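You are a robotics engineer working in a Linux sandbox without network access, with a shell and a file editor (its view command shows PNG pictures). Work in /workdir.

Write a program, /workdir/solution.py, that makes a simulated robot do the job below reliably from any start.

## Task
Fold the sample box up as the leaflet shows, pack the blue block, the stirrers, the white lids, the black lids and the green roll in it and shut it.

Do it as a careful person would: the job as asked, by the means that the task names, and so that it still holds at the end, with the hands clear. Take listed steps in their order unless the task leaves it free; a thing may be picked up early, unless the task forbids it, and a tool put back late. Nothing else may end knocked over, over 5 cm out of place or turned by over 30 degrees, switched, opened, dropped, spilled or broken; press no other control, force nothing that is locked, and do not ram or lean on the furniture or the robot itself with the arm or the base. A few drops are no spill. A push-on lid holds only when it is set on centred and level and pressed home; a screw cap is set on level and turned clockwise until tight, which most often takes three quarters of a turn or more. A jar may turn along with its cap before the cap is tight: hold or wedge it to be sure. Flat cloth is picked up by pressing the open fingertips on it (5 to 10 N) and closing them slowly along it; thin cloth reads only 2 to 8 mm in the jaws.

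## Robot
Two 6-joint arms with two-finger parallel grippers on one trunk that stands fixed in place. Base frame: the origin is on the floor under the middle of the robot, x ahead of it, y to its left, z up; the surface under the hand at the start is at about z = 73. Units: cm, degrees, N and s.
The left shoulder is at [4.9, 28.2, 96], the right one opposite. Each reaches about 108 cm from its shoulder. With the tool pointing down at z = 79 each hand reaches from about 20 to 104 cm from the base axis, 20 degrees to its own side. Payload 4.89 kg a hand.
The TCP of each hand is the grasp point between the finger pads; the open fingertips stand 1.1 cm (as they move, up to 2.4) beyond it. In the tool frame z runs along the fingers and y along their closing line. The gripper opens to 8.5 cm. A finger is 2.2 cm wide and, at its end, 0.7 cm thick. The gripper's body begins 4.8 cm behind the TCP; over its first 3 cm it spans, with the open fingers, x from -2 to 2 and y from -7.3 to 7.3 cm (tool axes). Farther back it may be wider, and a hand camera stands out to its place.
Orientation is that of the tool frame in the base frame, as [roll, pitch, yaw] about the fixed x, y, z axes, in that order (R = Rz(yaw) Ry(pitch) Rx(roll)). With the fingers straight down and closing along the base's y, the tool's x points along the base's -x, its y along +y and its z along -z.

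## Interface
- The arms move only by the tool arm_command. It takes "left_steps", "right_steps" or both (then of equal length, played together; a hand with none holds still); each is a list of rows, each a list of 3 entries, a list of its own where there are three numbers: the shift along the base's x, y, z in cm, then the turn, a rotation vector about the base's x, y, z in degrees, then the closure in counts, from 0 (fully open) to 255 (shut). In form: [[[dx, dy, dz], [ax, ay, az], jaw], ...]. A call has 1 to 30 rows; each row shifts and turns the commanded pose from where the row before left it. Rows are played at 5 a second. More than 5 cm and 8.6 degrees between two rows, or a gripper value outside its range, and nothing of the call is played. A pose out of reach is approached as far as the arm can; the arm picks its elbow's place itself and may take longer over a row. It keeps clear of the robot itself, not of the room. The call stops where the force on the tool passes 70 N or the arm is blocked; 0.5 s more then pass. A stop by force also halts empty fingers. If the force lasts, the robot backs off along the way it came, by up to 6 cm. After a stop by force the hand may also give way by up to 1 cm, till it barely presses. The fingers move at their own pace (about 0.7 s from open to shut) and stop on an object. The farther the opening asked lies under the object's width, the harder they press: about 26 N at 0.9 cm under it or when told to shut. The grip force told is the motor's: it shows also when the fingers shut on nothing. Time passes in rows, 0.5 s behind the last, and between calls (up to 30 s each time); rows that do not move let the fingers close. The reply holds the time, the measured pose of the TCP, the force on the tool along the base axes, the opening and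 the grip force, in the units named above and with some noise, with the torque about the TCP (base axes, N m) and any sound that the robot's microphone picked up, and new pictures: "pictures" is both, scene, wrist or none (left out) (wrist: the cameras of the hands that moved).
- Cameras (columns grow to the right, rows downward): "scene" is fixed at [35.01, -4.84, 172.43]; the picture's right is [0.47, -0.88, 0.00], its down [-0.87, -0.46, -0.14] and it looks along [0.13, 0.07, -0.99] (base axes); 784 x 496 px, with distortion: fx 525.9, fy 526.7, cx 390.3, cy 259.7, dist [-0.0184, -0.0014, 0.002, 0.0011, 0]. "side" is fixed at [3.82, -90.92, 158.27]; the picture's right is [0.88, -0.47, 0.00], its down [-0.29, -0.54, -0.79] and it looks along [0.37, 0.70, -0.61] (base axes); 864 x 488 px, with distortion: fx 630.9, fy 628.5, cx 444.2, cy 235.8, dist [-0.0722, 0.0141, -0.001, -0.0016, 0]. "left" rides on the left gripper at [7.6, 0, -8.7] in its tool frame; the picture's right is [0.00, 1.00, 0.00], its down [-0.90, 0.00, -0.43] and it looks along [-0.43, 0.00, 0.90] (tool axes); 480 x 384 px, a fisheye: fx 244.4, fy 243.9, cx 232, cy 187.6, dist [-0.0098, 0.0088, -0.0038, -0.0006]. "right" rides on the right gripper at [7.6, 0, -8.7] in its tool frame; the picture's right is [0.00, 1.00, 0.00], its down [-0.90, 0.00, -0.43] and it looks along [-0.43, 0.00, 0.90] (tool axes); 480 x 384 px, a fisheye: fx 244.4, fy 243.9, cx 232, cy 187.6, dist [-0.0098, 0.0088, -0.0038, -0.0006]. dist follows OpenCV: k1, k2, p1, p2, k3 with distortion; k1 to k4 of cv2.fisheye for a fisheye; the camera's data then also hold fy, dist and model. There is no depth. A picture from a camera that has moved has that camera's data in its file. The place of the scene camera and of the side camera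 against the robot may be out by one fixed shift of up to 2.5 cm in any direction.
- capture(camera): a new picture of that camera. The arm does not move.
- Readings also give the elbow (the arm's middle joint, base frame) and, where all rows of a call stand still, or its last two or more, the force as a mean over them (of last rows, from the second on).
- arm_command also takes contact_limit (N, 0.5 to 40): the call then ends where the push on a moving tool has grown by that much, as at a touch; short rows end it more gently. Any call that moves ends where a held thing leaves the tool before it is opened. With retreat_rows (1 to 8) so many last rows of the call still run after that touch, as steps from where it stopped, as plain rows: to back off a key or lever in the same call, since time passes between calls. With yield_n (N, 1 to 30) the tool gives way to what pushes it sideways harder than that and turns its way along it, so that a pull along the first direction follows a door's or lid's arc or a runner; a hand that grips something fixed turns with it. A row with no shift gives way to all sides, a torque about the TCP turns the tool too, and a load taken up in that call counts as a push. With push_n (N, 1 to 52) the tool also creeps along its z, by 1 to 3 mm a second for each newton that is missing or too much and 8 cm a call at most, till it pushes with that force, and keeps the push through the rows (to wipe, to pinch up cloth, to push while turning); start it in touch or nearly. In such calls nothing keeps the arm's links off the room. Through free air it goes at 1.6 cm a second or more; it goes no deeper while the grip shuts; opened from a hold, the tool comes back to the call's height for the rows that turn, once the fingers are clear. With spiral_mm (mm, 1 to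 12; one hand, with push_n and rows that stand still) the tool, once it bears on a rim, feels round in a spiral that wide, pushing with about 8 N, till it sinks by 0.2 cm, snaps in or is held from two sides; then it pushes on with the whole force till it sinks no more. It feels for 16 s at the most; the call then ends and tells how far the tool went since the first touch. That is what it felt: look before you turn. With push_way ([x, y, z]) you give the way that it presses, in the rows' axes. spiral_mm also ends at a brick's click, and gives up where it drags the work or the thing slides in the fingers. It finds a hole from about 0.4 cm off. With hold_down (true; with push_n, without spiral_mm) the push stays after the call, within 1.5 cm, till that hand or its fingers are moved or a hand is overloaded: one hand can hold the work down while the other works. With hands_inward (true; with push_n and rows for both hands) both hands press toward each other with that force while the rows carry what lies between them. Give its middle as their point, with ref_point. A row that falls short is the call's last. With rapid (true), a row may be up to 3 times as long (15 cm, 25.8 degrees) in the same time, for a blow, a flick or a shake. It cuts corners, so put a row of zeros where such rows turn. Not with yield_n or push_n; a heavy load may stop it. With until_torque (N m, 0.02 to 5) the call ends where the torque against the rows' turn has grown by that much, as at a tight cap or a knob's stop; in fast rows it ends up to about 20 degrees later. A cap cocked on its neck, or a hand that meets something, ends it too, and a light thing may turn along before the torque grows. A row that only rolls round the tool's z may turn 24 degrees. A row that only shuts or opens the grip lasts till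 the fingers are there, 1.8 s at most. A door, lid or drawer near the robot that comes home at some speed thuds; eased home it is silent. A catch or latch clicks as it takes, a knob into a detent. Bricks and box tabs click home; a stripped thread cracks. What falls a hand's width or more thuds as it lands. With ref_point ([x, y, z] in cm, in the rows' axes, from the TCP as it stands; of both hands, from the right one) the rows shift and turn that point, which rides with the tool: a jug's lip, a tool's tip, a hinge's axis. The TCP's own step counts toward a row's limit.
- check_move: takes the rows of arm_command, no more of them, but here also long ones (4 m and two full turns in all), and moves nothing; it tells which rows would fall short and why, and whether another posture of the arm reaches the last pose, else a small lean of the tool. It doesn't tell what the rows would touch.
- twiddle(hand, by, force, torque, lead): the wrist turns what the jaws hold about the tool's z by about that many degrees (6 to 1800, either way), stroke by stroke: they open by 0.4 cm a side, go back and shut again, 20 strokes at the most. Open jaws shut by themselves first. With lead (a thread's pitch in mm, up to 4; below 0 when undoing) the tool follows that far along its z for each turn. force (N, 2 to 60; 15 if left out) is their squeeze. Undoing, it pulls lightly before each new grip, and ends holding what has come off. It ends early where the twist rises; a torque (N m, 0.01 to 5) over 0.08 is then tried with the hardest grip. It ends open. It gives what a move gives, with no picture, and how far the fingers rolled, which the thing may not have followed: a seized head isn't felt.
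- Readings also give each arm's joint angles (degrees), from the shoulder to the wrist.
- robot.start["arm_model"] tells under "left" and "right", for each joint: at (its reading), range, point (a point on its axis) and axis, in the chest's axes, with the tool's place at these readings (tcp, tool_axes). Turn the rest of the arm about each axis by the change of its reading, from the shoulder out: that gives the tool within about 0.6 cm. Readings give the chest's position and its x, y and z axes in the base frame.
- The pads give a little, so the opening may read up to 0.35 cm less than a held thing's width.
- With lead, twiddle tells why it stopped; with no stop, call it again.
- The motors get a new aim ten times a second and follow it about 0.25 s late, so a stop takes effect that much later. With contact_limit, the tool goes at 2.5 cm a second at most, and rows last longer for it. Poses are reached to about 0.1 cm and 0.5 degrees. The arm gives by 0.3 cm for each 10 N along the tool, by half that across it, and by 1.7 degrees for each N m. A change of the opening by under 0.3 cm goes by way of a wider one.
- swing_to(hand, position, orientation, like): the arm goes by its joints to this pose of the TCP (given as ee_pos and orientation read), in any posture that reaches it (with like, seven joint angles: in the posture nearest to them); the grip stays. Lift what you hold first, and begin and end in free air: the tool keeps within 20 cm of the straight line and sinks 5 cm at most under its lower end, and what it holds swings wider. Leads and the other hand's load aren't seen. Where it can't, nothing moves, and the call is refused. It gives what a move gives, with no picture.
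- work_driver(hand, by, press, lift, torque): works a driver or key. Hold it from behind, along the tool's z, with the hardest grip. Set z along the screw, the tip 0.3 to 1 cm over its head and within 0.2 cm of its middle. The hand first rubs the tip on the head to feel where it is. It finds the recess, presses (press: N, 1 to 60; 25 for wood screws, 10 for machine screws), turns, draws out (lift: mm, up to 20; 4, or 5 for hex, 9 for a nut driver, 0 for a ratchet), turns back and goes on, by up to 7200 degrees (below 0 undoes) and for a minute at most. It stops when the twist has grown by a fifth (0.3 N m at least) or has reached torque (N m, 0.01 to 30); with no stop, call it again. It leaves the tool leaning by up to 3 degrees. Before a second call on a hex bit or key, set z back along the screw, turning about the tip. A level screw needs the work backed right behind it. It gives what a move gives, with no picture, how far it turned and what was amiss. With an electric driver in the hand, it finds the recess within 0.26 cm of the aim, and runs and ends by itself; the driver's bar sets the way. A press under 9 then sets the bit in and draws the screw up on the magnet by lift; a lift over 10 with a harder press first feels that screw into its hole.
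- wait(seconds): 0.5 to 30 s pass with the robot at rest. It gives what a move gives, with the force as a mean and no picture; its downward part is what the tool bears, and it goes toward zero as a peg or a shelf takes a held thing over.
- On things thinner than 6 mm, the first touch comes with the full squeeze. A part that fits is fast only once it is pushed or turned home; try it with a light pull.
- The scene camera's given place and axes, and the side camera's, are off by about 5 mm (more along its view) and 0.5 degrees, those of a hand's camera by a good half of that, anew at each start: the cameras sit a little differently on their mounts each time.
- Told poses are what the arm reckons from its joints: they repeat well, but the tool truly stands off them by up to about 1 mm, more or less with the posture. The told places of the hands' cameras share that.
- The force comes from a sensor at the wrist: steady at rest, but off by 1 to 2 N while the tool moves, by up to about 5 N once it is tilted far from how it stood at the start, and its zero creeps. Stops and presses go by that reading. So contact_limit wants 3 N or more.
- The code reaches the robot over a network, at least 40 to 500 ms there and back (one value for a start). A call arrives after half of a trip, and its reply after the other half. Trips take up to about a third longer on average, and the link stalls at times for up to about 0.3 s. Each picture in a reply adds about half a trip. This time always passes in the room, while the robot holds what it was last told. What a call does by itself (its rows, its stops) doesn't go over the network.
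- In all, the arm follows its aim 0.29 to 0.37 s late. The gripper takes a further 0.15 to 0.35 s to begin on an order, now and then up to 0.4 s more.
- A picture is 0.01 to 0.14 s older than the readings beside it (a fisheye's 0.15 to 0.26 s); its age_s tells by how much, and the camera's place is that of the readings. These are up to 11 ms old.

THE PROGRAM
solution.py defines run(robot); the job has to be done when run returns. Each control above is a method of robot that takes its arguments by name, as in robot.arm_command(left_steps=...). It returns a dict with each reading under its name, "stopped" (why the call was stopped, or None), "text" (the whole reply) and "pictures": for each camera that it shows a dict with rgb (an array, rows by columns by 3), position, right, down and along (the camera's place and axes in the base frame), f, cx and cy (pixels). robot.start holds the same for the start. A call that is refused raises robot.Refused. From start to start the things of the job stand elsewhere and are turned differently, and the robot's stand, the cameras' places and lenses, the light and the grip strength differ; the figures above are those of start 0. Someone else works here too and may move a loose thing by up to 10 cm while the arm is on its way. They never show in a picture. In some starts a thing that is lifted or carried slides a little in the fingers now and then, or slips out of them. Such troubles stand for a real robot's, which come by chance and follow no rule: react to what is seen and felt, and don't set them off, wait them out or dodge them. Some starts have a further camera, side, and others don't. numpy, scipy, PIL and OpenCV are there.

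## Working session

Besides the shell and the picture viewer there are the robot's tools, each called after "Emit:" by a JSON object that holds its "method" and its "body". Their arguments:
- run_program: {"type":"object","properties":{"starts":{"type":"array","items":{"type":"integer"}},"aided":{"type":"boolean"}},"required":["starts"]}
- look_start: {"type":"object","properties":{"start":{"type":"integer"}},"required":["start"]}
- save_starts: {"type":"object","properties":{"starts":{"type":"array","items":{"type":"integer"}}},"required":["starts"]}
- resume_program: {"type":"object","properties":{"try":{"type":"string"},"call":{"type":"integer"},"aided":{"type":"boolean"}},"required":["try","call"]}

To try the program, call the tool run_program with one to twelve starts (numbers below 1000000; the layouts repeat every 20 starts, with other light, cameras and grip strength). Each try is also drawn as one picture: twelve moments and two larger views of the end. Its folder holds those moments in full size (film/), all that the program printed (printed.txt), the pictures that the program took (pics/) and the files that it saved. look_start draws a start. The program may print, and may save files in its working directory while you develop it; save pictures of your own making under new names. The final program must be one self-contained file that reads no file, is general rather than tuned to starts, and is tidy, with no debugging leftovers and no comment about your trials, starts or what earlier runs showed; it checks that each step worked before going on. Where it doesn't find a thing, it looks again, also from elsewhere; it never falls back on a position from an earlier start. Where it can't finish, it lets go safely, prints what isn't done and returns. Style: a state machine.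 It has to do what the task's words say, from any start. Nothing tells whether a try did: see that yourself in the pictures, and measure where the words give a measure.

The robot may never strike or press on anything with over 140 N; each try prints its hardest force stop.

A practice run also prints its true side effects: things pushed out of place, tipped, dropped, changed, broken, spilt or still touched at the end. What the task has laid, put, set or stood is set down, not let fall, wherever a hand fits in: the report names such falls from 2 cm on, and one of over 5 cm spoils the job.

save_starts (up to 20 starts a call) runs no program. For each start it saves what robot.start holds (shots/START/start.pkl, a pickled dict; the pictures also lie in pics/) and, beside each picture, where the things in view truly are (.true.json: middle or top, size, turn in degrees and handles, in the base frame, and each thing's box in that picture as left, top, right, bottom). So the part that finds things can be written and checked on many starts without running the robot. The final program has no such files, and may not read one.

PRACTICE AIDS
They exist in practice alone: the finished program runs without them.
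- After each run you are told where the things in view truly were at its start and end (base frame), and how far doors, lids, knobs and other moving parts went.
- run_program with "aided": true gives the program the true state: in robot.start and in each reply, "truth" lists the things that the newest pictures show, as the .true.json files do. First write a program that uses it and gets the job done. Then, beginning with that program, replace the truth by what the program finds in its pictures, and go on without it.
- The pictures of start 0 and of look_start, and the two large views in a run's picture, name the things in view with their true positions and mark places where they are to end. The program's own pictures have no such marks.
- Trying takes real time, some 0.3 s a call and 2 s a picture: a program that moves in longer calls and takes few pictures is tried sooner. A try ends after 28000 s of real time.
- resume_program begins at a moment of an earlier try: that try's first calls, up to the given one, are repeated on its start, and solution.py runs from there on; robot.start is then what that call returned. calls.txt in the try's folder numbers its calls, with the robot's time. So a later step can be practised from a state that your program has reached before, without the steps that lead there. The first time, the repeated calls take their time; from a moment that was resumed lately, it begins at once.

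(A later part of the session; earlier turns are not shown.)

```bash
cd /workdir && cat dev/p3_model.py dev/p4_view.py dev/p5_find.py
```

```text
def side_name(side):
    return "left" if side > 0 else "right"


def cut_pattern():
    """The blank's panels as name: (parent, a point of the crease, the way out from it, outline)."""
    def both(half):
        return half + [(u, -v) for u, v in reversed(half)]

    panels = {
        "floor": (None, (0, 0), (1, 0), both([(-END_U, SIDE_V), (END_U, SIDE_V)])),
        "front wall": ("floor", (-END_U, 0), (-1, 0), both([(-12.36, SIDE_V), (-END_U, SIDE_V)])),
        "wall top": ("front wall", (-12.36, 0), (-1, 0), both([(-13.05, LID_V), (-12.36, LID_V)])),
        "inner wall": ("wall top", (-13.05, 0), (-1, 0),
                       both([(-17.6, 3.4), (-17.9, 3.9), (-17.9, 6.7), (-17.6, 7.2), (-17.6, LID_V), (-13.05, LID_V)])),
        "back wall": ("floor", (END_U, 0), (1, 0), both([(END_U, SIDE_V), (LID_U, SIDE_V)])),
        "lid": ("back wall", (LID_U, 0), (1, 0), both([(LID_U, LID_V), (FLAP_U, LID_V)])),
        "flap": ("lid", (FLAP_U, 0), (1, 0), both([(FLAP_U, 8.8), (FLAP_U + FLAP, 7.6)])),
    }
    for side in (1, -1):
        name, top = side_name(side), SIDE_V + WALL
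        halves = {
            "side": ("floor", (0, SIDE_V), (0, 1), [(-EAR_U, SIDE_V), (EAR_U, SIDE_V), (EAR_U, top), (-EAR_U, top)]),
            "front ear": (name + " side", (-EAR_U, 0), (-1, 0),
                          [(-EAR_U, 10.0), (-EAR_U, 14.16), (-11.3, 14.16), (-13.36, 13.1), (-13.36, 10.0)]),
            "back ear": (name + " side", (EAR_U, 0), (1, 0),
                         [(EAR_U, 10.0), (EAR_U, 14.16), (10.8, 14.16), (12.76, 13.1), (12.76, 10.0)]),
            "wing": ("lid", (0, LID_V), (0, 1),
                     [(13.0, LID_V), (26.0, LID_V), (24.5, LID_V + WING), (17.2, LID_V + WING), (14.5, 11.55), (13.4, 10.3)]),
        }
        for part, (parent, crease, out, outline) in halves.items():
            mirror = np.array([1, side])
            panels[f"{name} {part}"] = (parent, crease * mirror, out * mirror, outline * mirror)
    return panels


PANELS = cut_pattern()


class Panel:
    """One panel as it is folded: points along its rim, each with the way out, and points spread over it."""

    def __init__(self, outline, axes, shift):
        corners = np.array([[u, v, MID] for u, v in outline])
        rim, out = [], []
        for a, b in zip(corners, np.roll(corners, -1, 0)):
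            count = max(1, round(np.linalg.norm(b - a) / 0.6))
            rim += [a + (b - a) * (k + 0.5) / count for k in range(count)]
            normal = np.cross(b - a, [0, 0, 1]) / np.linalg.norm(b - a)
            out += [normal * np.sign(normal @ (a - corners.mean(0)))] * count
        rim, self.normal = np.array(rim), axes[:, 2]
        self.corners, self.rim, self.out = corners @ axes.T + shift, rim @ axes.T + shift, np.array(out) @ axes.T
        middle = self.corners.mean(0)
        self.spread = np.vstack([middle + 0.8 * (self.rim[::4] - middle), middle + 0.4 * (self.rim[::9] - middle)])


def folded(angles):
    """The panels in the box's frame, with the creases bent by these angles."""
    places, panels = {None: (np.eye(3), np.zeros(3))}, {}
    for name, (parent, crease, out, outline) in PANELS.items():
        bend, pivot = turn(angles.get(name, 0.0) * np.cross([*out, 0], [0, 0, 1])), np.array([*crease, MID])
        axes, shift = places[parent]
        places[name] = (axes @ bend, shift + axes @ (pivot - bend @ pivot))
        panels[name] = Panel(outline, *places[name])
    return panels


def firm(name, angles):
    """Whether a panel lies flat or stands locked, so that its place is known."""
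    return name is None or angles.get(name, 0) in (0, 90) and firm(PANELS[name][0], angles)


class Item:
    """A thing to pack: round, or oblong along its own x. Marks are (colour, from, to) along or out from its middle."""

    def __init__(self, name, length, width, height, marks):
        self.name, self.length, self.width, self.height, self.round = name, length, width, height, length == width
        self.pose = None
        self.marks = [(colour, self.patch(near, far)) for colour, near, far in marks]

    def patch(self, near, far):
        if self.round:
            flat = [(r * cos(a), r * sin(a)) for r in (near, far) for a in np.arange(0, 360, 30) + 40 * r]
        else:
            flat = [(sign * u, v * self.width) for sign in (1, -1) for u in np.linspace(near, far, 4) for v in (-0.36, 0, 0.36)]
        return np.c_[flat, np.full(len(flat), self.height)]

    def outline(self, margin=0.0, z=0.0):
        """Points round the item and the way out at each."""
        if self.round:
            out = np.array([[cos(a), sin(a), 0] for a in range(0, 360, 10)])
            return out * (self.width / 2 + margin) + [0, 0, z], out
        half = np.array([self.length / 2, self.width / 2, 0])
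        out = np.repeat([[1, 0, 0], [0, 1, 0], [-1, 0, 0], [0, -1, 0]], 9, 0)
        along = np.tile(np.linspace(-0.85, 0.85, 9), 4)[:, None] * np.cross([0, 0, 1], out)
        return (out + along) * half + margin * out + [0, 0, z], out


def packing_list():
    return [Item("blue block", 6.5, 4.0, 1.6, [("blue", 0.5, 2.9)]),
            Item("stirrers", 9.0, 2.3, 1.7, [("yellow", 0.3, 1.2), ("card", 2.3, 4.1)]),
            Item("white lids", 5.4, 5.4, 1.7, [("white", 1.0, 2.3)]),
            Item("black lids", 5.4, 5.4, 1.7, [("black", 1.0, 2.3)]),
            Item("green roll", 4.5, 4.5, 1.7, [("green", 1.9, 2.05), ("white", 0.9, 1.2)])]


def ramp(value, low, high):
    return np.clip((value - low) / (high - low), 0, 1)


def tones(rgb):
    """Warmth, greenness and lightness; the first two don't change with shade."""
    red, green, blue = np.moveaxis(np.log(rgb + 4), -1, 0)
    return np.stack([red - blue, green - (red + blue) / 2, (red + green + blue) / 3], -1)


def gripper_blocks(width):
    """Blocks that wrap the gripper, in its tool frame."""
    tip, half = tip_reach(width), width / 2
    spans = [((-1.3, 1.3), (half - 0.2, half + 1.1), (tip - 4, tip + 0.2)),
             ((-1.6, 1.6), (half - 0.2, half + 3.3), (tip - 6, tip - 2.6)),
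             ((-2.2, 2.2), (min(half, 1.0) - 1, 7.4), (-7.5, tip - 5.2))]
    return [np.array(list(itertools.product(*span))) * [1, sign, 1] for span in spans for sign in (1, -1)]


class View:
    """A picture with its camera. The mount is the camera's own small shift and turn from its told place."""

    def __init__(self, name, picture, mount, grippers=()):
        self.name, self.picture, self.mount = name, picture, mount
        self.axes = np.array([picture["right"], picture["down"], picture["along"]], float).T
        self.position = np.array(picture["position"], float)
        self.rgb = cv2.GaussianBlur(picture["rgb"].astype(np.float32), (0, 0), 0.6)
        self.tones = tones(cv2.GaussianBlur(self.rgb, (0, 0), 0.7))
        self.clear = np.ones(self.rgb.shape[:2], np.float32)
        if picture.get("model") == "fisheye":
            rows, columns = np.indices(self.clear.shape)
            self.clear[np.hypot(columns - picture["cx"], rows - picture["cy"]) > picture["f"]] = 0
        for tcp, axes, width in grippers:
            for block in gripper_blocks(width):
                self.hide(tcp + block @ axes.T)

    def hide(self, corners):
        edges = np.concatenate([np.linspace(a, b, 4) for a, b in itertools.combinations(corners, 2)])
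        edges = edges[(edges - self.position) @ self.axes[:, 2] > 0.5]
        if len(edges) > 2:
            cv2.fillConvexPoly(self.clear, cv2.convexHull(self.project(edges).round().astype(np.int32)), 0)

    def project(self, points, mount=None):
        mount, p = self.mount if mount is None else mount, self.picture
        x, y, z = np.moveaxis(((points - self.position) @ self.axes - mount[:3]) @ turn(mount[3:]), -1, 0)
        d = p.get("dist", np.zeros(5))
        if p.get("model") == "fisheye":
            r = np.hypot(x, y) + 1e-9
            angle = np.minimum(np.arctan2(r, z), 1.5)
            scale = angle * np.polyval([d[3], d[2], d[1], d[0], 1], angle ** 2) / r
            x, y = x * scale, y * scale
        else:
            x, y = (np.clip(c / np.maximum(z, 1e-3), -1.2, 1.2) for c in (x, y))
            r2 = x * x + y * y
            scale = np.polyval([d[4], d[1], d[0], 1], r2)
            x, y = (x * scale + 2 * d[2] * x * y + d[3] * (r2 + 2 * x * x),
                    y * scale + d[2] * (r2 + 2 * y * y) + 2 * d[3] * x * y)
        return np.stack([p["f"] * x + p["cx"], p.get("fy", p["f"]) * y + p["cy"]], -1)

    @staticmethod
    def read(image, pixels):
        """The image at these pixels, and 0 outside it."""
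        flat = pixels.reshape(-1, 2).astype(np.float32)
        padded = np.vstack([flat, np.zeros((1024 - len(flat) % 1024, 2), np.float32)]).reshape(-1, 1024, 2)
        values = cv2.remap(image, padded, None, cv2.INTER_LINEAR)
        return values.reshape(-1, *image.shape[2:])[:len(flat)].reshape(pixels.shape[:-1] + image.shape[2:])

    def table_tone(self):
        """The table's warmth and greenness: it is the less green of the two warm things that fill the work area."""
        grid = np.array(list(itertools.product(range(24, 72), range(-24, 25), [TABLE_Z])))
        pixels = self.project(grid)
        seen = self.read(self.tones, pixels)[self.read(self.clear, pixels) > 0.99]
        seen = seen[(seen[:, 0] > np.percentile(seen[:, 0], 80) - 0.2) & (seen[:, 2] > 3.2)]
        low, high = np.percentile(seen[:, 1], [8, 92])
        return np.median(seen[seen[:, 1] <= max((low + high) / 2, low + 0.03)], 0)[:2]

    def classify(self, table_tone):
        """Maps, from 0 to 1, of how much each pixel looks like table, card and the items' colours."""
        warm, green = self.tones[..., 0] - table_tone[0], self.tones[..., 1] - table_tone[1]
        wood = ramp(abs(warm - 0.05), 0.3, 0.2) * ramp(abs(green), 0.05, 0.025)
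        lit = (wood > 0.8) & (self.clear > 0) & (self.tones[..., 2] > 3.2)
        light = self.tones[..., 2] - (np.median(self.tones[..., 2][lit]) if lit.sum() > 500 else 4.4)
        grey = ramp(warm, -0.16, -0.26) * ramp(warm, -0.7, -0.55) * ramp(green, 0.1, 0.06)
        maps = {
            "table": wood * ramp(light, -1.1, -0.8) * ramp(light, 0.65, 0.45),
            "card": ramp(green, 0.025, 0.055) * ramp(green, 0.24, 0.17) * ramp(warm, -0.27, -0.17) * ramp(light, -1.7, -1.3),
            "blue": ramp(warm, -0.48, -0.62) * ramp(green, 0.14, 0.08) * ramp(light, -1.3, -1.0),
            "white": grey * ramp(light, 0.25, 0.5),
            "black": np.maximum(grey * ramp(light, 0.6, 0.35), ramp(light, -0.8, -1.1)),
            "green": ramp(green, 0.07, 0.15) * ramp(warm, -0.1, -0.25),
            "yellow": ramp(green, 0.14, 0.22) * ramp(warm, 0.15, 0.35),
        }
        maps["ground"] = np.maximum(maps["table"], maps["card"])
        self.maps = {key: value.astype(np.float32) for key, value in maps.items()}
        return self

    def vote(self, colour, points):
        """1 where the points have that colour, -1 where they have another, 0 where they aren't seen."""
        return self.read((2 * self.maps[colour] - 1) * self.clear, self.project(points))

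    def mask_of(self, outlines):
        mask = np.zeros_like(self.clear)
        for outline in outlines:
            cv2.fillPoly(mask, [(16 * self.project(outline)).round().astype(np.int32)], 1, shift=4)
        return mask

MOUNT_SPREAD = np.array([0.25, 0.25, 0.4, 0.3, 0.3, 0.3])


def placed(points, poses):
    """Points of a thing on the table at each of the poses (x, y, yaw)."""
    poses = np.asarray(poses, float)[..., None, :]
    c, s = cos(poses[..., 2]), sin(poses[..., 2])
    u, v, z = np.asarray(points, float).T
    x, y = poses[..., 0] + c * u - s * v, poses[..., 1] + s * u + c * v
    return np.stack([x, y, np.broadcast_to(z + TABLE_Z, x.shape)], -1)


def pose_grid(middle, shift, step, spin, spin_step):
    shifts, spins = np.arange(-shift, shift + 1e-6, step), np.arange(-spin, spin + 1e-6, spin_step)
    return np.asarray(middle) + np.array(list(itertools.product(shifts, shifts, spins)))


def best_pose(score, around, shift, step, spin, spin_step):
    """Searches a grid of poses, then finer grids round the best of them."""
    poses = pose_grid(around, shift, step, spin, spin_step)
    for keep in (8, 1):
        scores = np.concatenate([score(part) for part in np.array_split(poses, len(poses) // 2000 + 1)])
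        step, spin_step = step / 3, spin_step / 3
        poses = np.vstack([pose_grid(pose, 2 * step, step, 2 * spin_step * bool(spin), spin_step)
                           for pose in poses[np.argsort(-scores)[:keep]]])
    scores = score(poses)
    return poses[scores.argmax()], scores.max()


def search_box(views, angles, around, shift, spin):
    """The pose at which card is seen on the box and none round it."""
    panels = folded(angles).values()
    on = np.vstack([panel.spread for panel in panels])[::2]
    ring = np.vstack([panel.rim + 1.5 * way for panel in panels
                      for way in (panel.out, panel.normal, -panel.normal)])[::5] * [1, 1, 0]
    rings = []
    for view in views:
        covered = cv2.dilate(view.mask_of(placed(panel.rim, around) for panel in panels), np.ones((5, 5)))
        rings.append(ring[view.read(covered, view.project(placed(ring, around))) == 0])

    def score(poses):
        return sum(view.vote("card", placed(on, poses)).mean(-1) - view.vote("card", placed(off, poses)).mean(-1)
                   for view, off in zip(views, rings) if len(off))

    return best_pose(score, around, shift, 3.0, spin, 10.0)[0]


def outline_points(view, panels, names, pose):
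    """The points of the box's rim that the view should show against the table, and their ways out in the picture."""
    mask, points, normals = view.mask_of(placed(panel.rim, pose) for panel in panels.values()), [], []
    mask = cv2.morphologyEx(mask, cv2.MORPH_CLOSE, np.ones((7, 7)))
    for panel in map(panels.get, names):
        rim = panel.rim + [0, 0, MID * panel.normal[2] ** 2]
        pixels = view.project(placed(rim, pose))
        along = view.project(placed(rim + 0.1 * np.cross(panel.normal, panel.out), pose)) - pixels
        across = along[:, ::-1] * [1, -1] / (np.linalg.norm(along, axis=1, keepdims=True) + 1e-9)
        for normal in (across, -across):
            inner, near, far = (view.read(mask, pixels + k * normal) for k in (-4, 2, 6))
            free = (inner > 0.5) & (near < 0.5) & (far < 0.5) & (np.linalg.norm(along, axis=1) > 0.15)
            free &= np.min([view.read(view.clear, pixels + k * normal) for k in (-6, 0, 6)], 0) > 0.99
            points.append(rim[free])
            normals.append(normal[free])
    return np.vstack(points), np.vstack(normals)


def find_edges(view, pixels, normals, reach, inside):
    """How far along each normal a thing of these colours ends, and whether such an end was seen."""
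    steps = np.arange(-reach - 5, reach + 5.1, 0.5)
    lines = pixels[:, None] + steps[:, None] * normals[:, None]
    lines = lines[:, :, None] + np.array([-1.5, 0, 1.5])[:, None] * (normals[:, ::-1] * [1, -1])[:, None, None]
    rgb, thing = view.read(view.rgb, lines).mean(2), view.read(inside, lines).mean(2)
    index = np.arange(10, len(steps) - 10)

    def mean(profile, offsets):
        return np.mean([profile[:, index + k] for k in offsets], 0)

    ends = ramp(mean(thing, range(-9, -2)) - mean(thing, range(3, 10)), 0.2, 0.7)
    step = np.linalg.norm(mean(rgb, (-1, -2, -3)) - mean(rgb, (1, 2, 3)), axis=-1) * ends
    best, rows = np.clip(step.argmax(1), 1, len(index) - 2), np.arange(len(pixels))
    before, peak, after = (step[rows, best + k] for k in (-1, 0, 1))
    fine = np.clip((after - before) / (4 * peak - 2 * before - 2 * after + 1e-6), -0.5, 0.5)
    return steps[index[best]] + 0.5 * fine, (peak > 5) & (peak >= np.maximum(before, after))


def settle_fit(misses, start, spread):
    """Least squares that pays little heed to large misses (pixels); the values keep near 0 by their spread."""
    values = np.array(start, float)
    for tolerance in (4.0, 2.0, 1.0, 1.0):
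        miss = misses(values)
        slopes = np.array([(misses(values + 1e-3 * unit) - miss) / 1e-3 for unit in np.eye(len(values))]).T
        weights = 1 / (1 + (miss / tolerance) ** 2) ** 2
        normal = slopes.T @ (weights[:, None] * slopes) + np.diag(1 / spread ** 2)
        values -= np.linalg.solve(normal, slopes.T @ (weights * miss) + values / spread ** 2)
    return values, abs(misses(values)), np.sqrt(np.diag(np.linalg.inv(normal)))


def fit_box(views, angles, pose, calibrate=False):
    """Fits the box's outline to the views. Returns its pose, the share of the outline found and how sure the pose is."""
    panels, pose = folded(angles), np.array(pose, float)
    mounts = {view.name: view.mount for view in views} if calibrate else {}
    for reach in (10, 5, 3):
        marks, wanted = [], 0
        for view in views:
            points, normals = outline_points(view, panels, [name for name in panels if firm(name, angles)], pose)
            pixels = view.project(placed(points, pose))
            offsets, seen = find_edges(view, pixels, normals, reach, view.maps["card"])
            marks.append((view, points[seen], normals[seen], (pixels + offsets[:, None] * normals)[seen]))
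            wanted += len(points)

        def misses(values):
            trial = dict(zip(mounts, values[3:].reshape(-1, 6)))
            return np.concatenate([((view.project(placed(points, pose + values[:3]), trial.get(view.name)) - edges) * normals).sum(1)
                                   for view, points, normals, edges in marks])

        spread = np.concatenate([[2.0, 2.0, 5.0]] + [MOUNT_SPREAD] * len(mounts))
        values, miss, doubt = settle_fit(misses, np.concatenate([np.zeros(3), *mounts.values()]), spread)
        pose += values[:3]
        for mount, value in zip(mounts.values(), values[3:].reshape(-1, 6)):
            mount[:] = value
    return pose, np.sum(miss < 2.0) / max(wanted, 1), doubt[:3]


def search_item(view, item, around, shift, level=0.0):
    """The likeliest pose of an item that lies at this level, and how well it matches, up to 1."""
    ring = item.outline(1.1, level + item.height / 2)[0][::2]

    def score(poses):
        marks = [view.vote(colour, placed(points + [0, 0, level], poses)).mean(-1) for colour, points in item.marks]
        return (np.min(marks, 0) + np.mean(marks, 0) + view.vote("ground", placed(ring, poses)).mean(-1)) / 3

    return best_pose(score, (*around[:2], 0), shift, 0.9, 0 if item.round else 90, 30.0)


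def fit_item(view, item, pose, level=0.0):
    """Fits the item's outline, which runs along its foot on the camera's side and along its top elsewhere."""
    pose, (points, out) = np.array(pose, float), item.outline(0.0, level)
    outside = view.maps["table" if any(colour == "card" for colour, _ in item.marks) else "ground"]
    for reach in (7, 3):
        ways = placed(points + out, pose) - placed(points, pose)
        far = ((view.position - placed(points, pose)) * ways).sum(1) < 0
        rim = points + np.outer(far, [0, 0, item.height])
        pixels = view.project(placed(rim, pose))
        along = view.project(placed(rim + 0.1 * np.cross([0, 0, 1], out), pose)) - pixels
        normals = along[:, ::-1] * [1, -1] / np.linalg.norm(along, axis=1, keepdims=True)
        normals *= np.sign(((view.project(placed(rim + 0.1 * out, pose)) - pixels) * normals).sum(1))[:, None]
        offsets, seen = find_edges(view, pixels, normals, reach, 1 - outside)
        seen &= view.read(view.clear, pixels + 4 * normals) > 0.99
        edges = (pixels + offsets[:, None] * normals)[seen]
        change, _, _ = settle_fit(lambda values: ((view.project(placed(rim[seen], pose + values)) - edges) * normals[seen]).sum(1),
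                                  np.zeros(3), np.array([0.2, 0.2, 0.01 if item.round else 5.0]))
        pose += change
    return pose
```

```bash
cd /workdir && cat dev/old_fold.py dev/dbg.py dev/e4.py dev/e7.py dev/e8.py
```

```text
class Folder:
    def __init__(self, robot, box):
        self.robot, self.arms, self.box = robot, Arms(robot), box
        self.holder = None

    def hand(self, side):
        """The hand on that side of the box: +1 is the box's left, seen from its front."""
        return "left" if side * cos(self.box.yaw) > 0 else "right"

    def go(self, side, *ways, **options):
        if self.holder == side:
            self.let_go()
        return self.arms.move(self.box, {self.hand(side): list(ways)}, **options)

    def tip(self, side):
        return self.box.to_local(self.arms.tip(self.hand(side)))

    def axes(self, side):
        return self.box.axes.T @ self.arms.aim[self.hand(side)][1]

    def felt(self, side):
        return self.arms.force(self.hand(side)) @ self.box.axes

    def let_go(self):
        self.arms.unpress(self.hand(self.holder))
        self.holder = None

    def rise(self, side, height=8.0):
        """The waypoint straight above the hand."""
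        if self.holder == side:
            self.let_go()
        u, v, z = self.tip(side)
        return Way([u, v, max(z, height)], self.axes(side), self.arms.width[self.hand(side)], step=2.5)

    def hold_floor(self, side, u=0.0, v=2.5, other=None, newtons=26, axes=None):
        axes = facing(90 * side, 10) if axes is None else axes
        tracks = {self.hand(side): [self.rise(side), Way([u, v * side, 8], axes, OPEN),
                                    Way([u, v * side, CARD + 0.4], axes, OPEN, step=2.5)]}
        if other is not None:
            tracks[self.hand(-side)] = [self.rise(-side), other]
        self.arms.move(self.box, tracks)
        for hand in tracks:
            self.arms.settle(hand)
        TAG('press')
        self.arms.press(self.hand(side), newtons)
        self.holder = side

    def bite(self, side, corner, out, length, newtons):
        """Brings the fingertips down beside an edge and pushes on it; returns the reach at which they push so hard."""
        reach = length - newtons / 30
        TAG('edge')
        self.go(side, corner(length + 0.7, 1.0, 3.0), corner(length + 0.7, -0.05, 0.6), corner(reach, -0.05, 0.5, 1))
        for _ in range(3):
            missing = newtons - self.felt(side) @ out
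            if missing < 4:
                return reach - missing / 30
            reach -= missing / 30
            self.go(side, corner(reach, -0.05, 0.5, 1))
        raise Failed("the fingers found no edge to lift")

    def fold_flap(self, side, hinge, heading, length, angle, width=OPEN, dwell=2.0, camera=0):
        """Lifts a flat flap by friction on its edge, gets under it and bends it over."""
        out, axes = np.array([cos(heading), sin(heading), 0]), facing(heading + camera)

        def corner(reach, z, step=1.0, rest=0):
            return Way(np.array([*hinge, z]) + reach * out, axes, width, step, -PAD_HALF * out, rest)

        tight = self.bite(side, corner, out, length, 16)
        arc = [corner((tight + a / 400) * cos(a), (tight + a / 400) * sin(a)) for a in range(8, 65, 8)]
        TAG('lift')
        self.go(side, *arc)
        SEE(self.hand(side))
        drop = 1.2
        under = [corner(length + 0.6, 0.9 * length + 0.4, 2.0), corner(length + 0.6, 0.5, 2.0)]
        arc = [corner(length * cos(a) + 0.1, max(0.5, length * sin(a) - drop)) for a in (25, 37, 49, 61, 75)]
        radius = length - drop
        over = [corner(radius * cos(a) + MID * sin(a), radius * sin(a) + MID - MID * cos(a)) for a in np.linspace(90, angle, 7)]
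        over[-1].rest = round(5 * dwell)
        TAG('over')
        self.go(side, *under, *arc, *over)
        SEE(self.hand(side))
        TAG('back')
        self.go(side, corner(-0.7 * radius, 0.7 * radius + 0.3, 1.5), corner(0, radius + 0.3, 1.5), corner(length * 0.6, 8, 3.0))
        SEE(self.hand(side))

    def lift_wall(self, side, end, angle=72):
        """Lifts the front or back wall by friction on its side edge, with the side of one pad."""
        out, radius = np.array([0, side, 0.0]), 4.3
        width = 1.5 if end < 0 else 0.6

        def edge(reach, z, step=1.0, rest=0, a=0):
            lean = 0 if end < 0 else max(20 - a, 0) - max(a - 45, 0) * 0.6
            axes = facing(90 * side, lean, 0)
            pad = -PAD_HALF * out + (width + PAD_THICK) / 2 * axes[:, 1] * np.sign(axes[0, 1])
            point = [end * (END_U + radius * cos(a)), side * reach, z + radius * sin(a) + 0.37 * sin(max(lean, 0))]
            return Way(point, axes, width, step, pad, rest)

        self.hold_floor(-side, u=end * 1.0, v=1.5, newtons=50, other=edge(SIDE_V + 0.9, 8, 4.0))
        tight = self.bite(side, edge, out, SIDE_V, 26)
        arc = [edge(tight, 0, 0.7, a=a) for a in np.linspace(0, angle, 9)[1:]]
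        arc[-1].rest = 3
        TAG('lift')
        self.go(side, *arc)
        SEE('side')
        self.go(side, edge(SIDE_V + 1.0, 0, 1.0, a=angle), edge(SIDE_V + 4.0, 2, 3.0, a=angle))

    def roll_front(self, side):
        def back(inward, z, width, heading=90, step=1.5, rest=0):
            reach = PAD_HALF * abs(cos(heading)) + (width / 2 + PAD_THICK) * sin(heading)
            return Way([inward - END_U - reach, 2 * side, z], facing(heading * side), width, step, rest=rest)

        def around(u, z, width, step=0.8, rest=0):
            return Way([u - END_U, 2 * side, z], facing(90 * side), width, step, rest=rest)

        if self.holder != -side or not SKIP:
            self.hold_floor(-side, u=3.5, v=1.5, axes=facing(0, 18), other=back(-10.6, 8, 0, 170, 4.0), newtons=30)
        rise = [back(-10.2 * cos(a) - 0.1, 10.2 * sin(a) - 2.2 + a / 100, 0, min(170, 230 - 1.8 * a)) for a in range(22, 78, 11)]
        over = [back(0.1 + 4.3 * sin(a), 4.9 + 4.0 * cos(a) + a / 200, OPEN, step=1.2) for a in range(0, 91, 15)]
        down = [back(4.3, 3.6, OPEN, step=0.7), back(4.35, 3.2, 6.5, step=0.6), back(4.35, 2.8, 4.0, step=0.6, rest=1),
                back(4.35, 0.6, 4.0, step=0.8, rest=1)]
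        TAG('up')
        self.go(side, back(-10.4, 1.4, 0, 170, 2.5), *rise, back(-2.0, 8.8, OPEN), *over, *down)
        SEE('side')
        TAG('pinch')
        self.go(side, around(1.2, 0.7, 3.0, 0.3), around(0.8, 0.8, 2.2, 0.3), around(0.35, 1.2, 0.0, 0.2, rest=3))
        SEE('side')
        self.go(side, around(0.35, 0.7, 0.0, 0.3, rest=1))
        SEE('side')
        TAG('off')
        self.go(side, around(0.35, 0.9, 3.7, rest=3), around(0.35, 8, 3.7, 2.5))
        SEE('side')

    def fold_side(self, side):
        self.hold_floor(-side, other=Way([0, side * 16.2, 8], facing(90 * side), OPEN))
        self.fold_flap(side, (0, side * SIDE_V), 90 * side, WALL, 168, dwell=1)

    def fold_ear(self, side, end):
        """Sweeps the ear round with the inner finger, then pinches it to its side wall."""
        axes, width, z = facing(180), 5.0, 2.5

        def inner(along, inward, z, step=1.4):
            point = [end * (EAR_U + along), side * (SIDE_V - inward), z]
            return Way(point, axes, width, step, [0, -side * (width + PAD_THICK) / 2, 0])

        arc = [inner(3.9 * cos(a), 3.9 * sin(a), z) for a in range(-60, 121, 20)]
        pinch = [end * (EAR_U - 3.0), side * (SIDE_V - 0.8), z]
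        TAG('sweep')
        self.go(side, self.rise(side), inner(1.8, -4.2, 8, 4.0), inner(1.8, -4.2, z, 2.5), *arc, Way(pinch, axes, width, 1.0),
                Way(pinch, axes, 2.2, rest=5))
        SEE(self.hand(side))
        TAG('off')
        self.go(side, Way(pinch, axes, width, rest=4), *arc[:-4:-1], inner(0.7, 3.9, 8, 2.5))
        SEE(self.hand(side))

    def raise_back(self, side):
        """Takes a lid wing as a handle and swings the back wall up against the ears."""
        hinge = np.array([END_U, 0, MID])

        def handle(angle, width, clear=0.0, step=1.6, rest=0):
            swing = rot_y(-angle)
            point = hinge + swing @ [12.6 + clear * sin(30), side * 9.1, 1.2 + clear * cos(30)]
            return Way(point, swing @ facing(180, 30, 0), width, step, rest=rest)

        self.hold_floor(-side, u=-1.0, v=5.0, other=handle(0, 4.0, 8, 4.0), axes=facing(-90 * side, 15))
        TAG('grip')
        self.go(side, handle(0, 4.0, step=2.5), handle(0, 0, rest=6))
        SEE(self.hand(side))
        TAG('swing')
        self.go(side, *[handle(a, 0) for a in range(8, 49, 8)])
        SEE('side')
        self.go(side, *[handle(a, 0) for a in range(56, 97, 8)], handle(96, 0, rest=4))
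        SEE('side')
        self.go(side, *[handle(a, 0) for a in range(88, 47, -8)], handle(48, 3.0, rest=4))
        SEE('side')
        self.go(side, handle(48, 3.0, 6, 2.5))
        SEE('side')

    def shut_lid(self, side):
        axes = facing(90 * side, 15)

        def corner(u, z, step=1.6, rest=0):
            return Way([u, 3 * side, z], axes, 0, step, [-PAD_THICK, 0, 0], rest)

        def behind(a):
            return corner(END_U + 19.2 * cos(a) + MID, 19.2 * sin(a) - 1.8)

        def on_lid(a, r=12.0, **how):
            return corner(END_U - r * cos(a) + MID * sin(a), WALL + MID + r * sin(a) + MID * cos(a), **how)

        guide = turn([-15 * -side, 0, 0]) @ facing(180, 12)

        def post(z, step=4.0, u=-6.6):
            return Way([u, -6 * side, z], guide, 0, step, [PAD_HALF, 0, 0])

        self.arms.move(self.box, {
            self.hand(-side): [self.rise(-side), post(9), post(9), post(5.6, 2.0)],
            self.hand(side): [self.rise(side, 22), corner(26.5, 22, 4.0), corner(26.5, 9, 3.0)]})
        self.arms.press(self.hand(-side), 20)
        self.holder = -side
        SEE('side')
        TAG('behind')
        self.go(side, *[behind(a) for a in range(34, 91, 8)])
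        SEE('side')
        self.go(side, *[on_lid(a) for a in range(85, 39, -9)])
        SEE('side')
        self.go(side, *[on_lid(a, step=1.0) for a in (32, 24)])
        SEE(self.hand(-side))
        self.go(side, *[on_lid(a, step=0.6) for a in (16, 8)])
        SEE(self.hand(-side))
        SEE('side')
        TAG('guide off')
        self.go(-side, post(6.0, 1.0, -7.2), post(9, 2.0, -12))
        SEE(self.hand(-side))
        TAG('home')
        self.go(side, on_lid(0, step=0.5), on_lid(-2.5, step=0.3, rest=5))
        SEE(self.hand(-side))
        self.go(side, on_lid(4, step=0.5), self.rise(side, 12))
        SEE(self.hand(-side))
        self.arms.wait(3)
        SEE('side')


np.set_printoptions(suppress=True, precision=2)
def LOG(*a):
    with open('log.txt', 'a') as f: print(*a, file=f)
SHORT={'right side':'RS','left side':'LS','right front ear':'RFE','left front ear':'LFE','right back ear':'RBE','left back ear':'LBE','front wall':'FW','wall top':'WT','inner wall':'IW','back wall':'BW','lid':'LID','lid flap':'FLAP','right lid wing':'RW','left lid wing':'LW'}
DBG = {'n': 0, 'frame': Frame(0, 0, 73, 0), 'tag': '', 'box': None}
def truth_line(r):
    o = []; d = {}
    for t in r.get('truth', []):
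        if t['name'] == 'sample box':
            o.insert(0, f"box{t['centre']} yaw{t['yaw']+90} tilt{t['tilt']}"); DBG['box'] = t
        elif 'now' in t and t['name'][11:] in SHORT: d[SHORT[t['name'][11:]]] = t['now']
    return ' '.join(o + [f'{k}={d[k]:.0f}' for k in SHORT.values() if k in d and abs(d[k]) > 1.5])
class Spy:
    def __init__(s, robot): s.r = robot; s.start = robot.start; s.Refused = robot.Refused
    def __getattr__(s, name):
        def call(**kw):
            r = getattr(s.r, name)(**kw); DBG['n'] += 1; F = DBG['frame']
            o = f"[{DBG['n']}] {DBG['tag']}"; DBG['tag'] = ''
            if name == 'capture': o += f" SEE {kw['camera']} " + truth_line(r)
            elif name == 'check_move': o += ' check ' + r['text'][:200]
            else:
                o += f" t={r['t']}"
                for h in HANDS:
                    R = Rotation.from_euler('xyz', r[h+'_orientation'], degrees=True).as_matrix(); w = r[h+'_grip_width']
                    p = F.to_local(np.array(r[h+'_ee_pos']) + R[:, 2]*tip_reach(min(w, OPEN))); f = np.array(r[h+'_ft_force']) @ F.axes
                    if h+'_steps' in kw or name != 'arm_command': o += f" | {h[0].upper()} {p[0]:.2f},{p[1]:.2f},{p[2]:.2f} F{f[0]:.0f},{f[1]:.0f},{f[2]:.0f} w{w:.2f}"
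                    elif abs(f[2]) > 3: o += f" | {h[0]} {f[2]:.0f}N"
                o += ' ' + ' '.join(l[:120] for l in r['text'].split('\n') if not l.startswith(('t:', 'left_', 'right_', 'chest', 'left joints', 'right joints')))
                if r.get('pictures'): o += ' ' + truth_line(r)
            LOG(o)
            return r
        return call
def TAG(t): DBG['tag'] = t

def begin(robot, x, y, yaw, holder=None, cls=None):
    global SEE
    robot = Spy(robot)
    def SEE(c): return robot.capture(camera=c)
    box = Frame(x, y, 73, yaw); DBG['frame'] = box
    f = (cls or Folder)(robot, box); f.holder = holder
    return f
SKIP=False
def run(robot):
    f=begin(robot,42.9,1.3,0.0,1)
    A=facing(180)
    f.go(-1, Way([-7.1,-2,7],A,0), Way([-7.1,-2,5.6],A,0), Way([-7.1,-2,4.5],A,0,0.3,rest=2))
    LOG(f.arms.reading['text'])
    r=SEE('right')
    for t in r['truth']:
        if 'box' in t['name']: LOG(t['name'], t.get('centre'), t.get('now'))
    f.go(-1, Way([-7.1,-2,8],A,0))
    SEE('right')
    f.hold_floor(1,u=0,v=2.0,other=Way([9,-16,8],A,5))
    f.fold_ear(-1,1)
    f.hold_floor(-1,u=0,v=2.0,other=Way([9,16,8],A,5))
    f.fold_ear(1,1)
    SEE('scene')
    # drag toward the robot
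    f.arms.move(f.box,{'right':[Way([0,-2,0.0],f.axes(-1),OPEN), Way([-3.5,-2,0.0],f.axes(-1),OPEN,0.7)]}); f.holder=None
    r=SEE('right'); b=DBG['box']
    f.box.__init__(b['centre'][0],b['centre'][1],73,b['yaw']+90)
    for side in (1,-1):
        f.hold_floor(-side,u=20,v=2.5,other=Way([20.8,side*15,8],facing(90*side),0))
        f.fold_flap(side,(20.8,side*9.2),90*side,3.9,176,width=0,dwell=1)
    f.hold_floor(1,u=18,v=4.0,other=Way([32.5,-4.5,8],facing(-179),0))
    f.fold_flap(-1,(26.67,-4.5),0,3.95,178,width=0,dwell=1,camera=-179)
    SEE('scene')
SKIP=False
def run(robot):
    f=begin(robot,39.8,1.7,-1.0,1)
    f.raise_back(-1)
    f.shut_lid(-1)
SKIP=False
import pickle
def run(robot):
    things={t['name']:t for t in robot.start['truth']}
    arms=Arms(Spy(robot)); base=Frame(0,0,73,0); out=[]
    def snap(tag):
        r=arms.reading
        things.update({t['name']:t for t in r['truth']})
        out.append((tag,{k:v for k,v in r['pictures'].items()},r['truth']))
    arms.move(base,{'left':[Way([50,19,34],facing(90),OPEN,4.8,rest=2)],'right':[Way([50,-19,34],facing(-90),OPEN,4.8,rest=2)]},pictures='wrist'); snap('A')
    b=things['sample box']; box=Frame(*b['centre'][:2],73,b['yaw']+90)
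    s=1 if cos(box.yaw)>0 else -1
    T=180 if s>0 else 0
    arms.move(box,{'left':[Way([6,13*s,17],facing(T),OPEN,4.8,rest=2)],'right':[Way([6,-13*s,17],facing(T),OPEN,4.8,rest=2)]},pictures='wrist'); snap('B')
    tr={}
    for h,names in (('left',['white lids','blue block','green roll']),('right',['stirrers','black lids'])):
        n=names[int(abs(b['centre'][0])*10)%len(names)]
        c=things[n]['centre']
        tr[h]=[Way([c[0],c[1],8],facing(180+(-30 if h=='left' else 30)),OPEN,4.8,rest=2)]
    arms.move(base,tr,pictures='wrist'); snap('D')
    pickle.dump((out,robot.start['truth']),open('survey.pkl','wb'))
```

```bash
cd /workdir && ls runs && cat dev/lib.py dev/t1.py dev/t2.py dev/util.py dev/opt.py && ls runs/023_start20 runs/023_start20/pics && nproc
```

```text
002_start4
003_start4
004_start4
005_start4
006_start4
007_start4
008_start4
009_start4
010_start4
011_start4
012_start4
013_start4
014_start4
015_start4
016_start4
017_start4
018_start4
019_start4
020_start4
021_start4
022_start4
023_start20
023_start21
023_start22
023_start23
023_start24
023_start25
023_start26
023_start27
023_start28
023_start29
023_start30
023_start31
import glob, pickle, sys, os, time, json
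src=''.join(open(f).read() for f in sorted(glob.glob('/workdir/dev/p[0-9]_*.py')))
exec(compile(src,'lib','exec'))
np.set_printoptions(suppress=True, precision=2, linewidth=200)
from util import montage
from PIL import Image
def own_gripper(p,width=OPEN):
    R=np.array([p['right'],p['down'],p['along']]).T
    C=np.array([[0,1,0],[-0.9026,0,-0.4305],[-0.4305,0,0.9026]]).T
    axes=R@C.T
    return (np.array(p['position'])-axes@[7.6,0,-8.7],axes,width)
def survey(s):
    out,t0=pickle.load(open(glob.glob(f'/workdir/runs/*_start{s}/survey.pkl')[0],'rb'))
    T={t['name']:t for t in t0}
    for _,_,tr in out: T.update({t['name']:t for t in tr})
    mounts={h:np.zeros(6) for h in HANDS}; V={}; tone={}
    for tag,p,_ in out:
        for h in HANDS:
            v=View(h,p[h],mounts[h],[own_gripper(p[k]) for k in HANDS])
            if h not in tone: tone[h]=v.table_tone()
            V[tag+h[0]]=v.classify(tone[h])
    return V,T,mounts
from lib import *
acc=0;wt=0
U,W=np.meshgrid(np.arange(-20,33,0.04),np.arange(16,-16,-0.04)); G=np.stack([U,W,0*U+0.3],-1).reshape(-1,3)
for s in range(20,32):
    V,T,m=survey(s); b=T['sample box']; tr=np.array([*b['centre'][:2],b['yaw']+90])
    t=time.time()
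    p0=search_box([V['Al'],V['Ar']],{},(48,0,0),24,180); t1=time.time()
    p1,q1,d1=fit_box([V['Al'],V['Ar']],{},p0)
    p2,q2,d2=fit_box([V[k] for k in ('Al','Ar','Bl','Br')],{},p1,True); t2=time.time()
    e=lambda p:np.array([*(p-tr)[:2],wrap(p[2]-tr[2])])
    print(s,e(p0),e(p1),round(q1,2),e(p2),round(q2,2),d2,m['left'],m['right'],[ (fit_box([V[k]],{},p2)[0]-p2) for k in ('Dl','Dr')],round(t1-t,1),round(t2-t1,1))
    for k in ('Bl','Br','Al','Ar'):
        v=V[k]; px=v.project(placed(G,p2)); d=np.linalg.norm(placed(G,p2)-v.position,axis=1)
        w=v.read(v.clear,px)/d**6
        acc=acc+v.read(v.picture['rgb'].astype(np.float32),px)*w[:,None]; wt=wt+w
im=(acc/wt[:,None]).reshape(*U.shape,3).clip(0,255).astype(np.uint8)
pickle.dump(im,open('/workdir/dev/avg.pkl','wb'))
for p in folded({}).values():
    cv2.polylines(im,[np.round((p.corners[:,:2]-[-20,16])/[0.04,-0.04]).astype(np.int32)],True,(0,0,255),1)
Image.fromarray(im).save('/workdir/pics/m.png')
from lib import *
for s in map(int,sys.argv[1:]):
    V,T,m=survey(s); b=T['sample box']; tr=np.array([*b['centre'][:2],b['yaw']+90])
    p0=search_box([V['Al'],V['Ar']],{},(48,0,0),24,180)
    p2,q2,d2=fit_box([V[k] for k in ('Al','Ar','Bl','Br')],{},p0,True)
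    line=f'{s} {np.array([*(p2-tr)[:2],wrap(p2[2]-tr[2])])} {q2:.2f}'; t=time.time()
    for it in packing_list():
        c=T[it.name]; tr=np.array([*c['centre'][:2],c['yaw']])
        def e(p):
            d=np.hypot(*(p-tr)[:2]); return f'{d:.2f}'+('' if it.round else f'/{wrap(2*(p[2]-tr[2]))/2:.0f}')
        r=[search_item(V[k],it,(52,0),42) for k in ('Al','Ar')]
        k=int(r[1][1]>r[0][1]); v=V[('Al','Ar')[k]]
        line+=f' |{it.name[:3]} {r[k][1]:.2f} {e(r[k][0])}>{e(fit_item(v,it,r[k][0]))} o{r[1-k][1]:.2f}'+('!' if np.hypot(*(r[1-k][0]-tr)[:2])>2 else '')
        for k in ('Dl','Dr'):
            if np.linalg.norm(own_gripper(V[k].picture)[0][:2]-tr[:2])<1:
                p,q=search_item(V[k],it,tr+[1,1,0],5); line+=f' D{q:.2f} {e(p)}>{e(fit_item(V[k],it,p))}'
    print(line,round(time.time()-t,1))
import sys, json, glob, os; sys.path.insert(0,'/workdir/dev')
import numpy as np, cv2
from PIL import Image
from base import project, plane_view
def load(path):
    c=json.load(open(path[:-4]+'.json')); c['rgb']=np.array(Image.open(path).convert('RGB'))
    for k in ('position','right','down','along','dist'): c[k]=np.array(c[k])
    return c
def montage(ims, cols, out, scale=1, labels=None):
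    ims=[np.array(Image.open(i).convert('RGB')) if isinstance(i,str) else i for i in ims]
    ims=[cv2.resize(i,None,fx=scale,fy=scale,interpolation=cv2.INTER_CUBIC if scale>1 else cv2.INTER_AREA) for i in ims]
    h=max(i.shape[0] for i in ims); w=max(i.shape[1] for i in ims)
    rows=-(-len(ims)//cols); W=np.zeros((rows*h,cols*w,3),np.uint8)
    for k,i in enumerate(ims):
        i=np.ascontiguousarray(i)
        if labels: cv2.putText(i,str(labels[k]),(4,16),0,0.55,(255,255,0),1,cv2.LINE_AA)
        W[k//cols*h:k//cols*h+i.shape[0],k%cols*w:k%cols*w+i.shape[1]]=i
    Image.fromarray(W).save(out)
import numpy as np, sys
from scipy.optimize import minimize
rng=np.random.default_rng(int(sys.argv[1]))
IT=[(6.5,4.0),(9,2.3),(5.4,5.4),(5.4,5.4),(4.5,4.5)]
def rect_pts(hx,hy,n=5):
    t=np.linspace(-1,1,n); return np.vstack([np.c_[t*hx,t*0+hy],np.c_[t*hx,t*0-hy],np.c_[t*0+hx,t*hy],np.c_[t*0-hx,t*hy]])
def tf(P,p):
    c,s=np.cos(p[2]),np.sin(p[2]); return P@np.array([[c,s],[-s,c]])+p[:2]
def sd(P,k,p):
    c,s=np.cos(p[2]),np.sin(p[2]); Q=(P-p[:2])@np.array([[c,-s],[s,c]]); L,W=IT[k]
    if L==W: return np.linalg.norm(Q,axis=1)-L/2
    d=abs(Q)-[L/2,W/2]; return np.linalg.norm(np.maximum(d,0),axis=1)+np.minimum(d.max(1),0)
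a=np.linspace(0,2*np.pi,24,endpoint=False)
OUT=[np.c_[np.cos(a),np.sin(a)]*L/2 if L==W else rect_pts(L/2,W/2,7) for L,W in IT]
def cons(x):
    X=x[:15].reshape(5,3); o=[]
    for k,p in enumerate(X):
        W=IT[k][1]; P=tf(OUT[k],p)
        o+=[P[:,0].min()+6.4,7.1-P[:,0].max(),9.0-P[:,1].max(),9.0+P[:,1].min()]
        for s in (1,-1):
            F=tf(rect_pts(1.1,0.55,3)+[0,s*(W/2+0.55)],p)
            K=tf(np.array([[-1.35,s*(W/2+2.65)],[1.35,s*(W/2+2.65)]]),p)
            o+=list(K[:,0]+6.8)+list(9.5-abs(K[:,1]))+list(np.maximum(7.17-K[:,0],np.minimum(4.0-abs(K[:,1]),9.5-K[:,0])))
            for j in range(k): o.append(sd(F,j,X[j]).min())
        for j in range(k): o.append(min(sd(P,j,X[j]).min(),sd(tf(OUT[j],X[j]),k,p).min()))
    return np.array(o)-x[15]
best=[]
import time; t=time.time()
while time.time()-t<150:
    x=np.r_[np.c_[rng.uniform(-4,5,5),rng.uniform(-6,6,5),rng.choice([0,np.pi/2,0.8,-0.8],5)+rng.normal(0,.1,5)].ravel(),-1]
    r=minimize(lambda x:-x[15],x,jac=lambda x:-np.eye(16)[15],constraints={'type':'ineq','fun':cons},method='SLSQP',options={'maxiter':40})
    m=(cons(r.x)+r.x[15]).min(); best.append((m,r.x))
best.sort(key=lambda b:-b[0])
print(len(best))
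for m,x in best[:4]: print(round(m,2),[(round(float(p[0]),1),round(float(p[1]),1),round(np.degrees(p[2])%180)) for p in x[:15].reshape(5,3)])
runs/023_start20:
calls.txt
film
film.png
log.txt
pics
printed.txt
solution.py
survey.pkl

runs/023_start20/pics:
000_left.json
000_left.png
000_right.json
000_right.png
000_scene.json
000_scene.png
000_side.json
000_side.png
001_left.json
001_left.png
001_right.json
001_right.png
002_left.json
002_left.png
002_right.json
002_right.png
004_left.json
004_left.png
004_right.json
004_right.png
2
```

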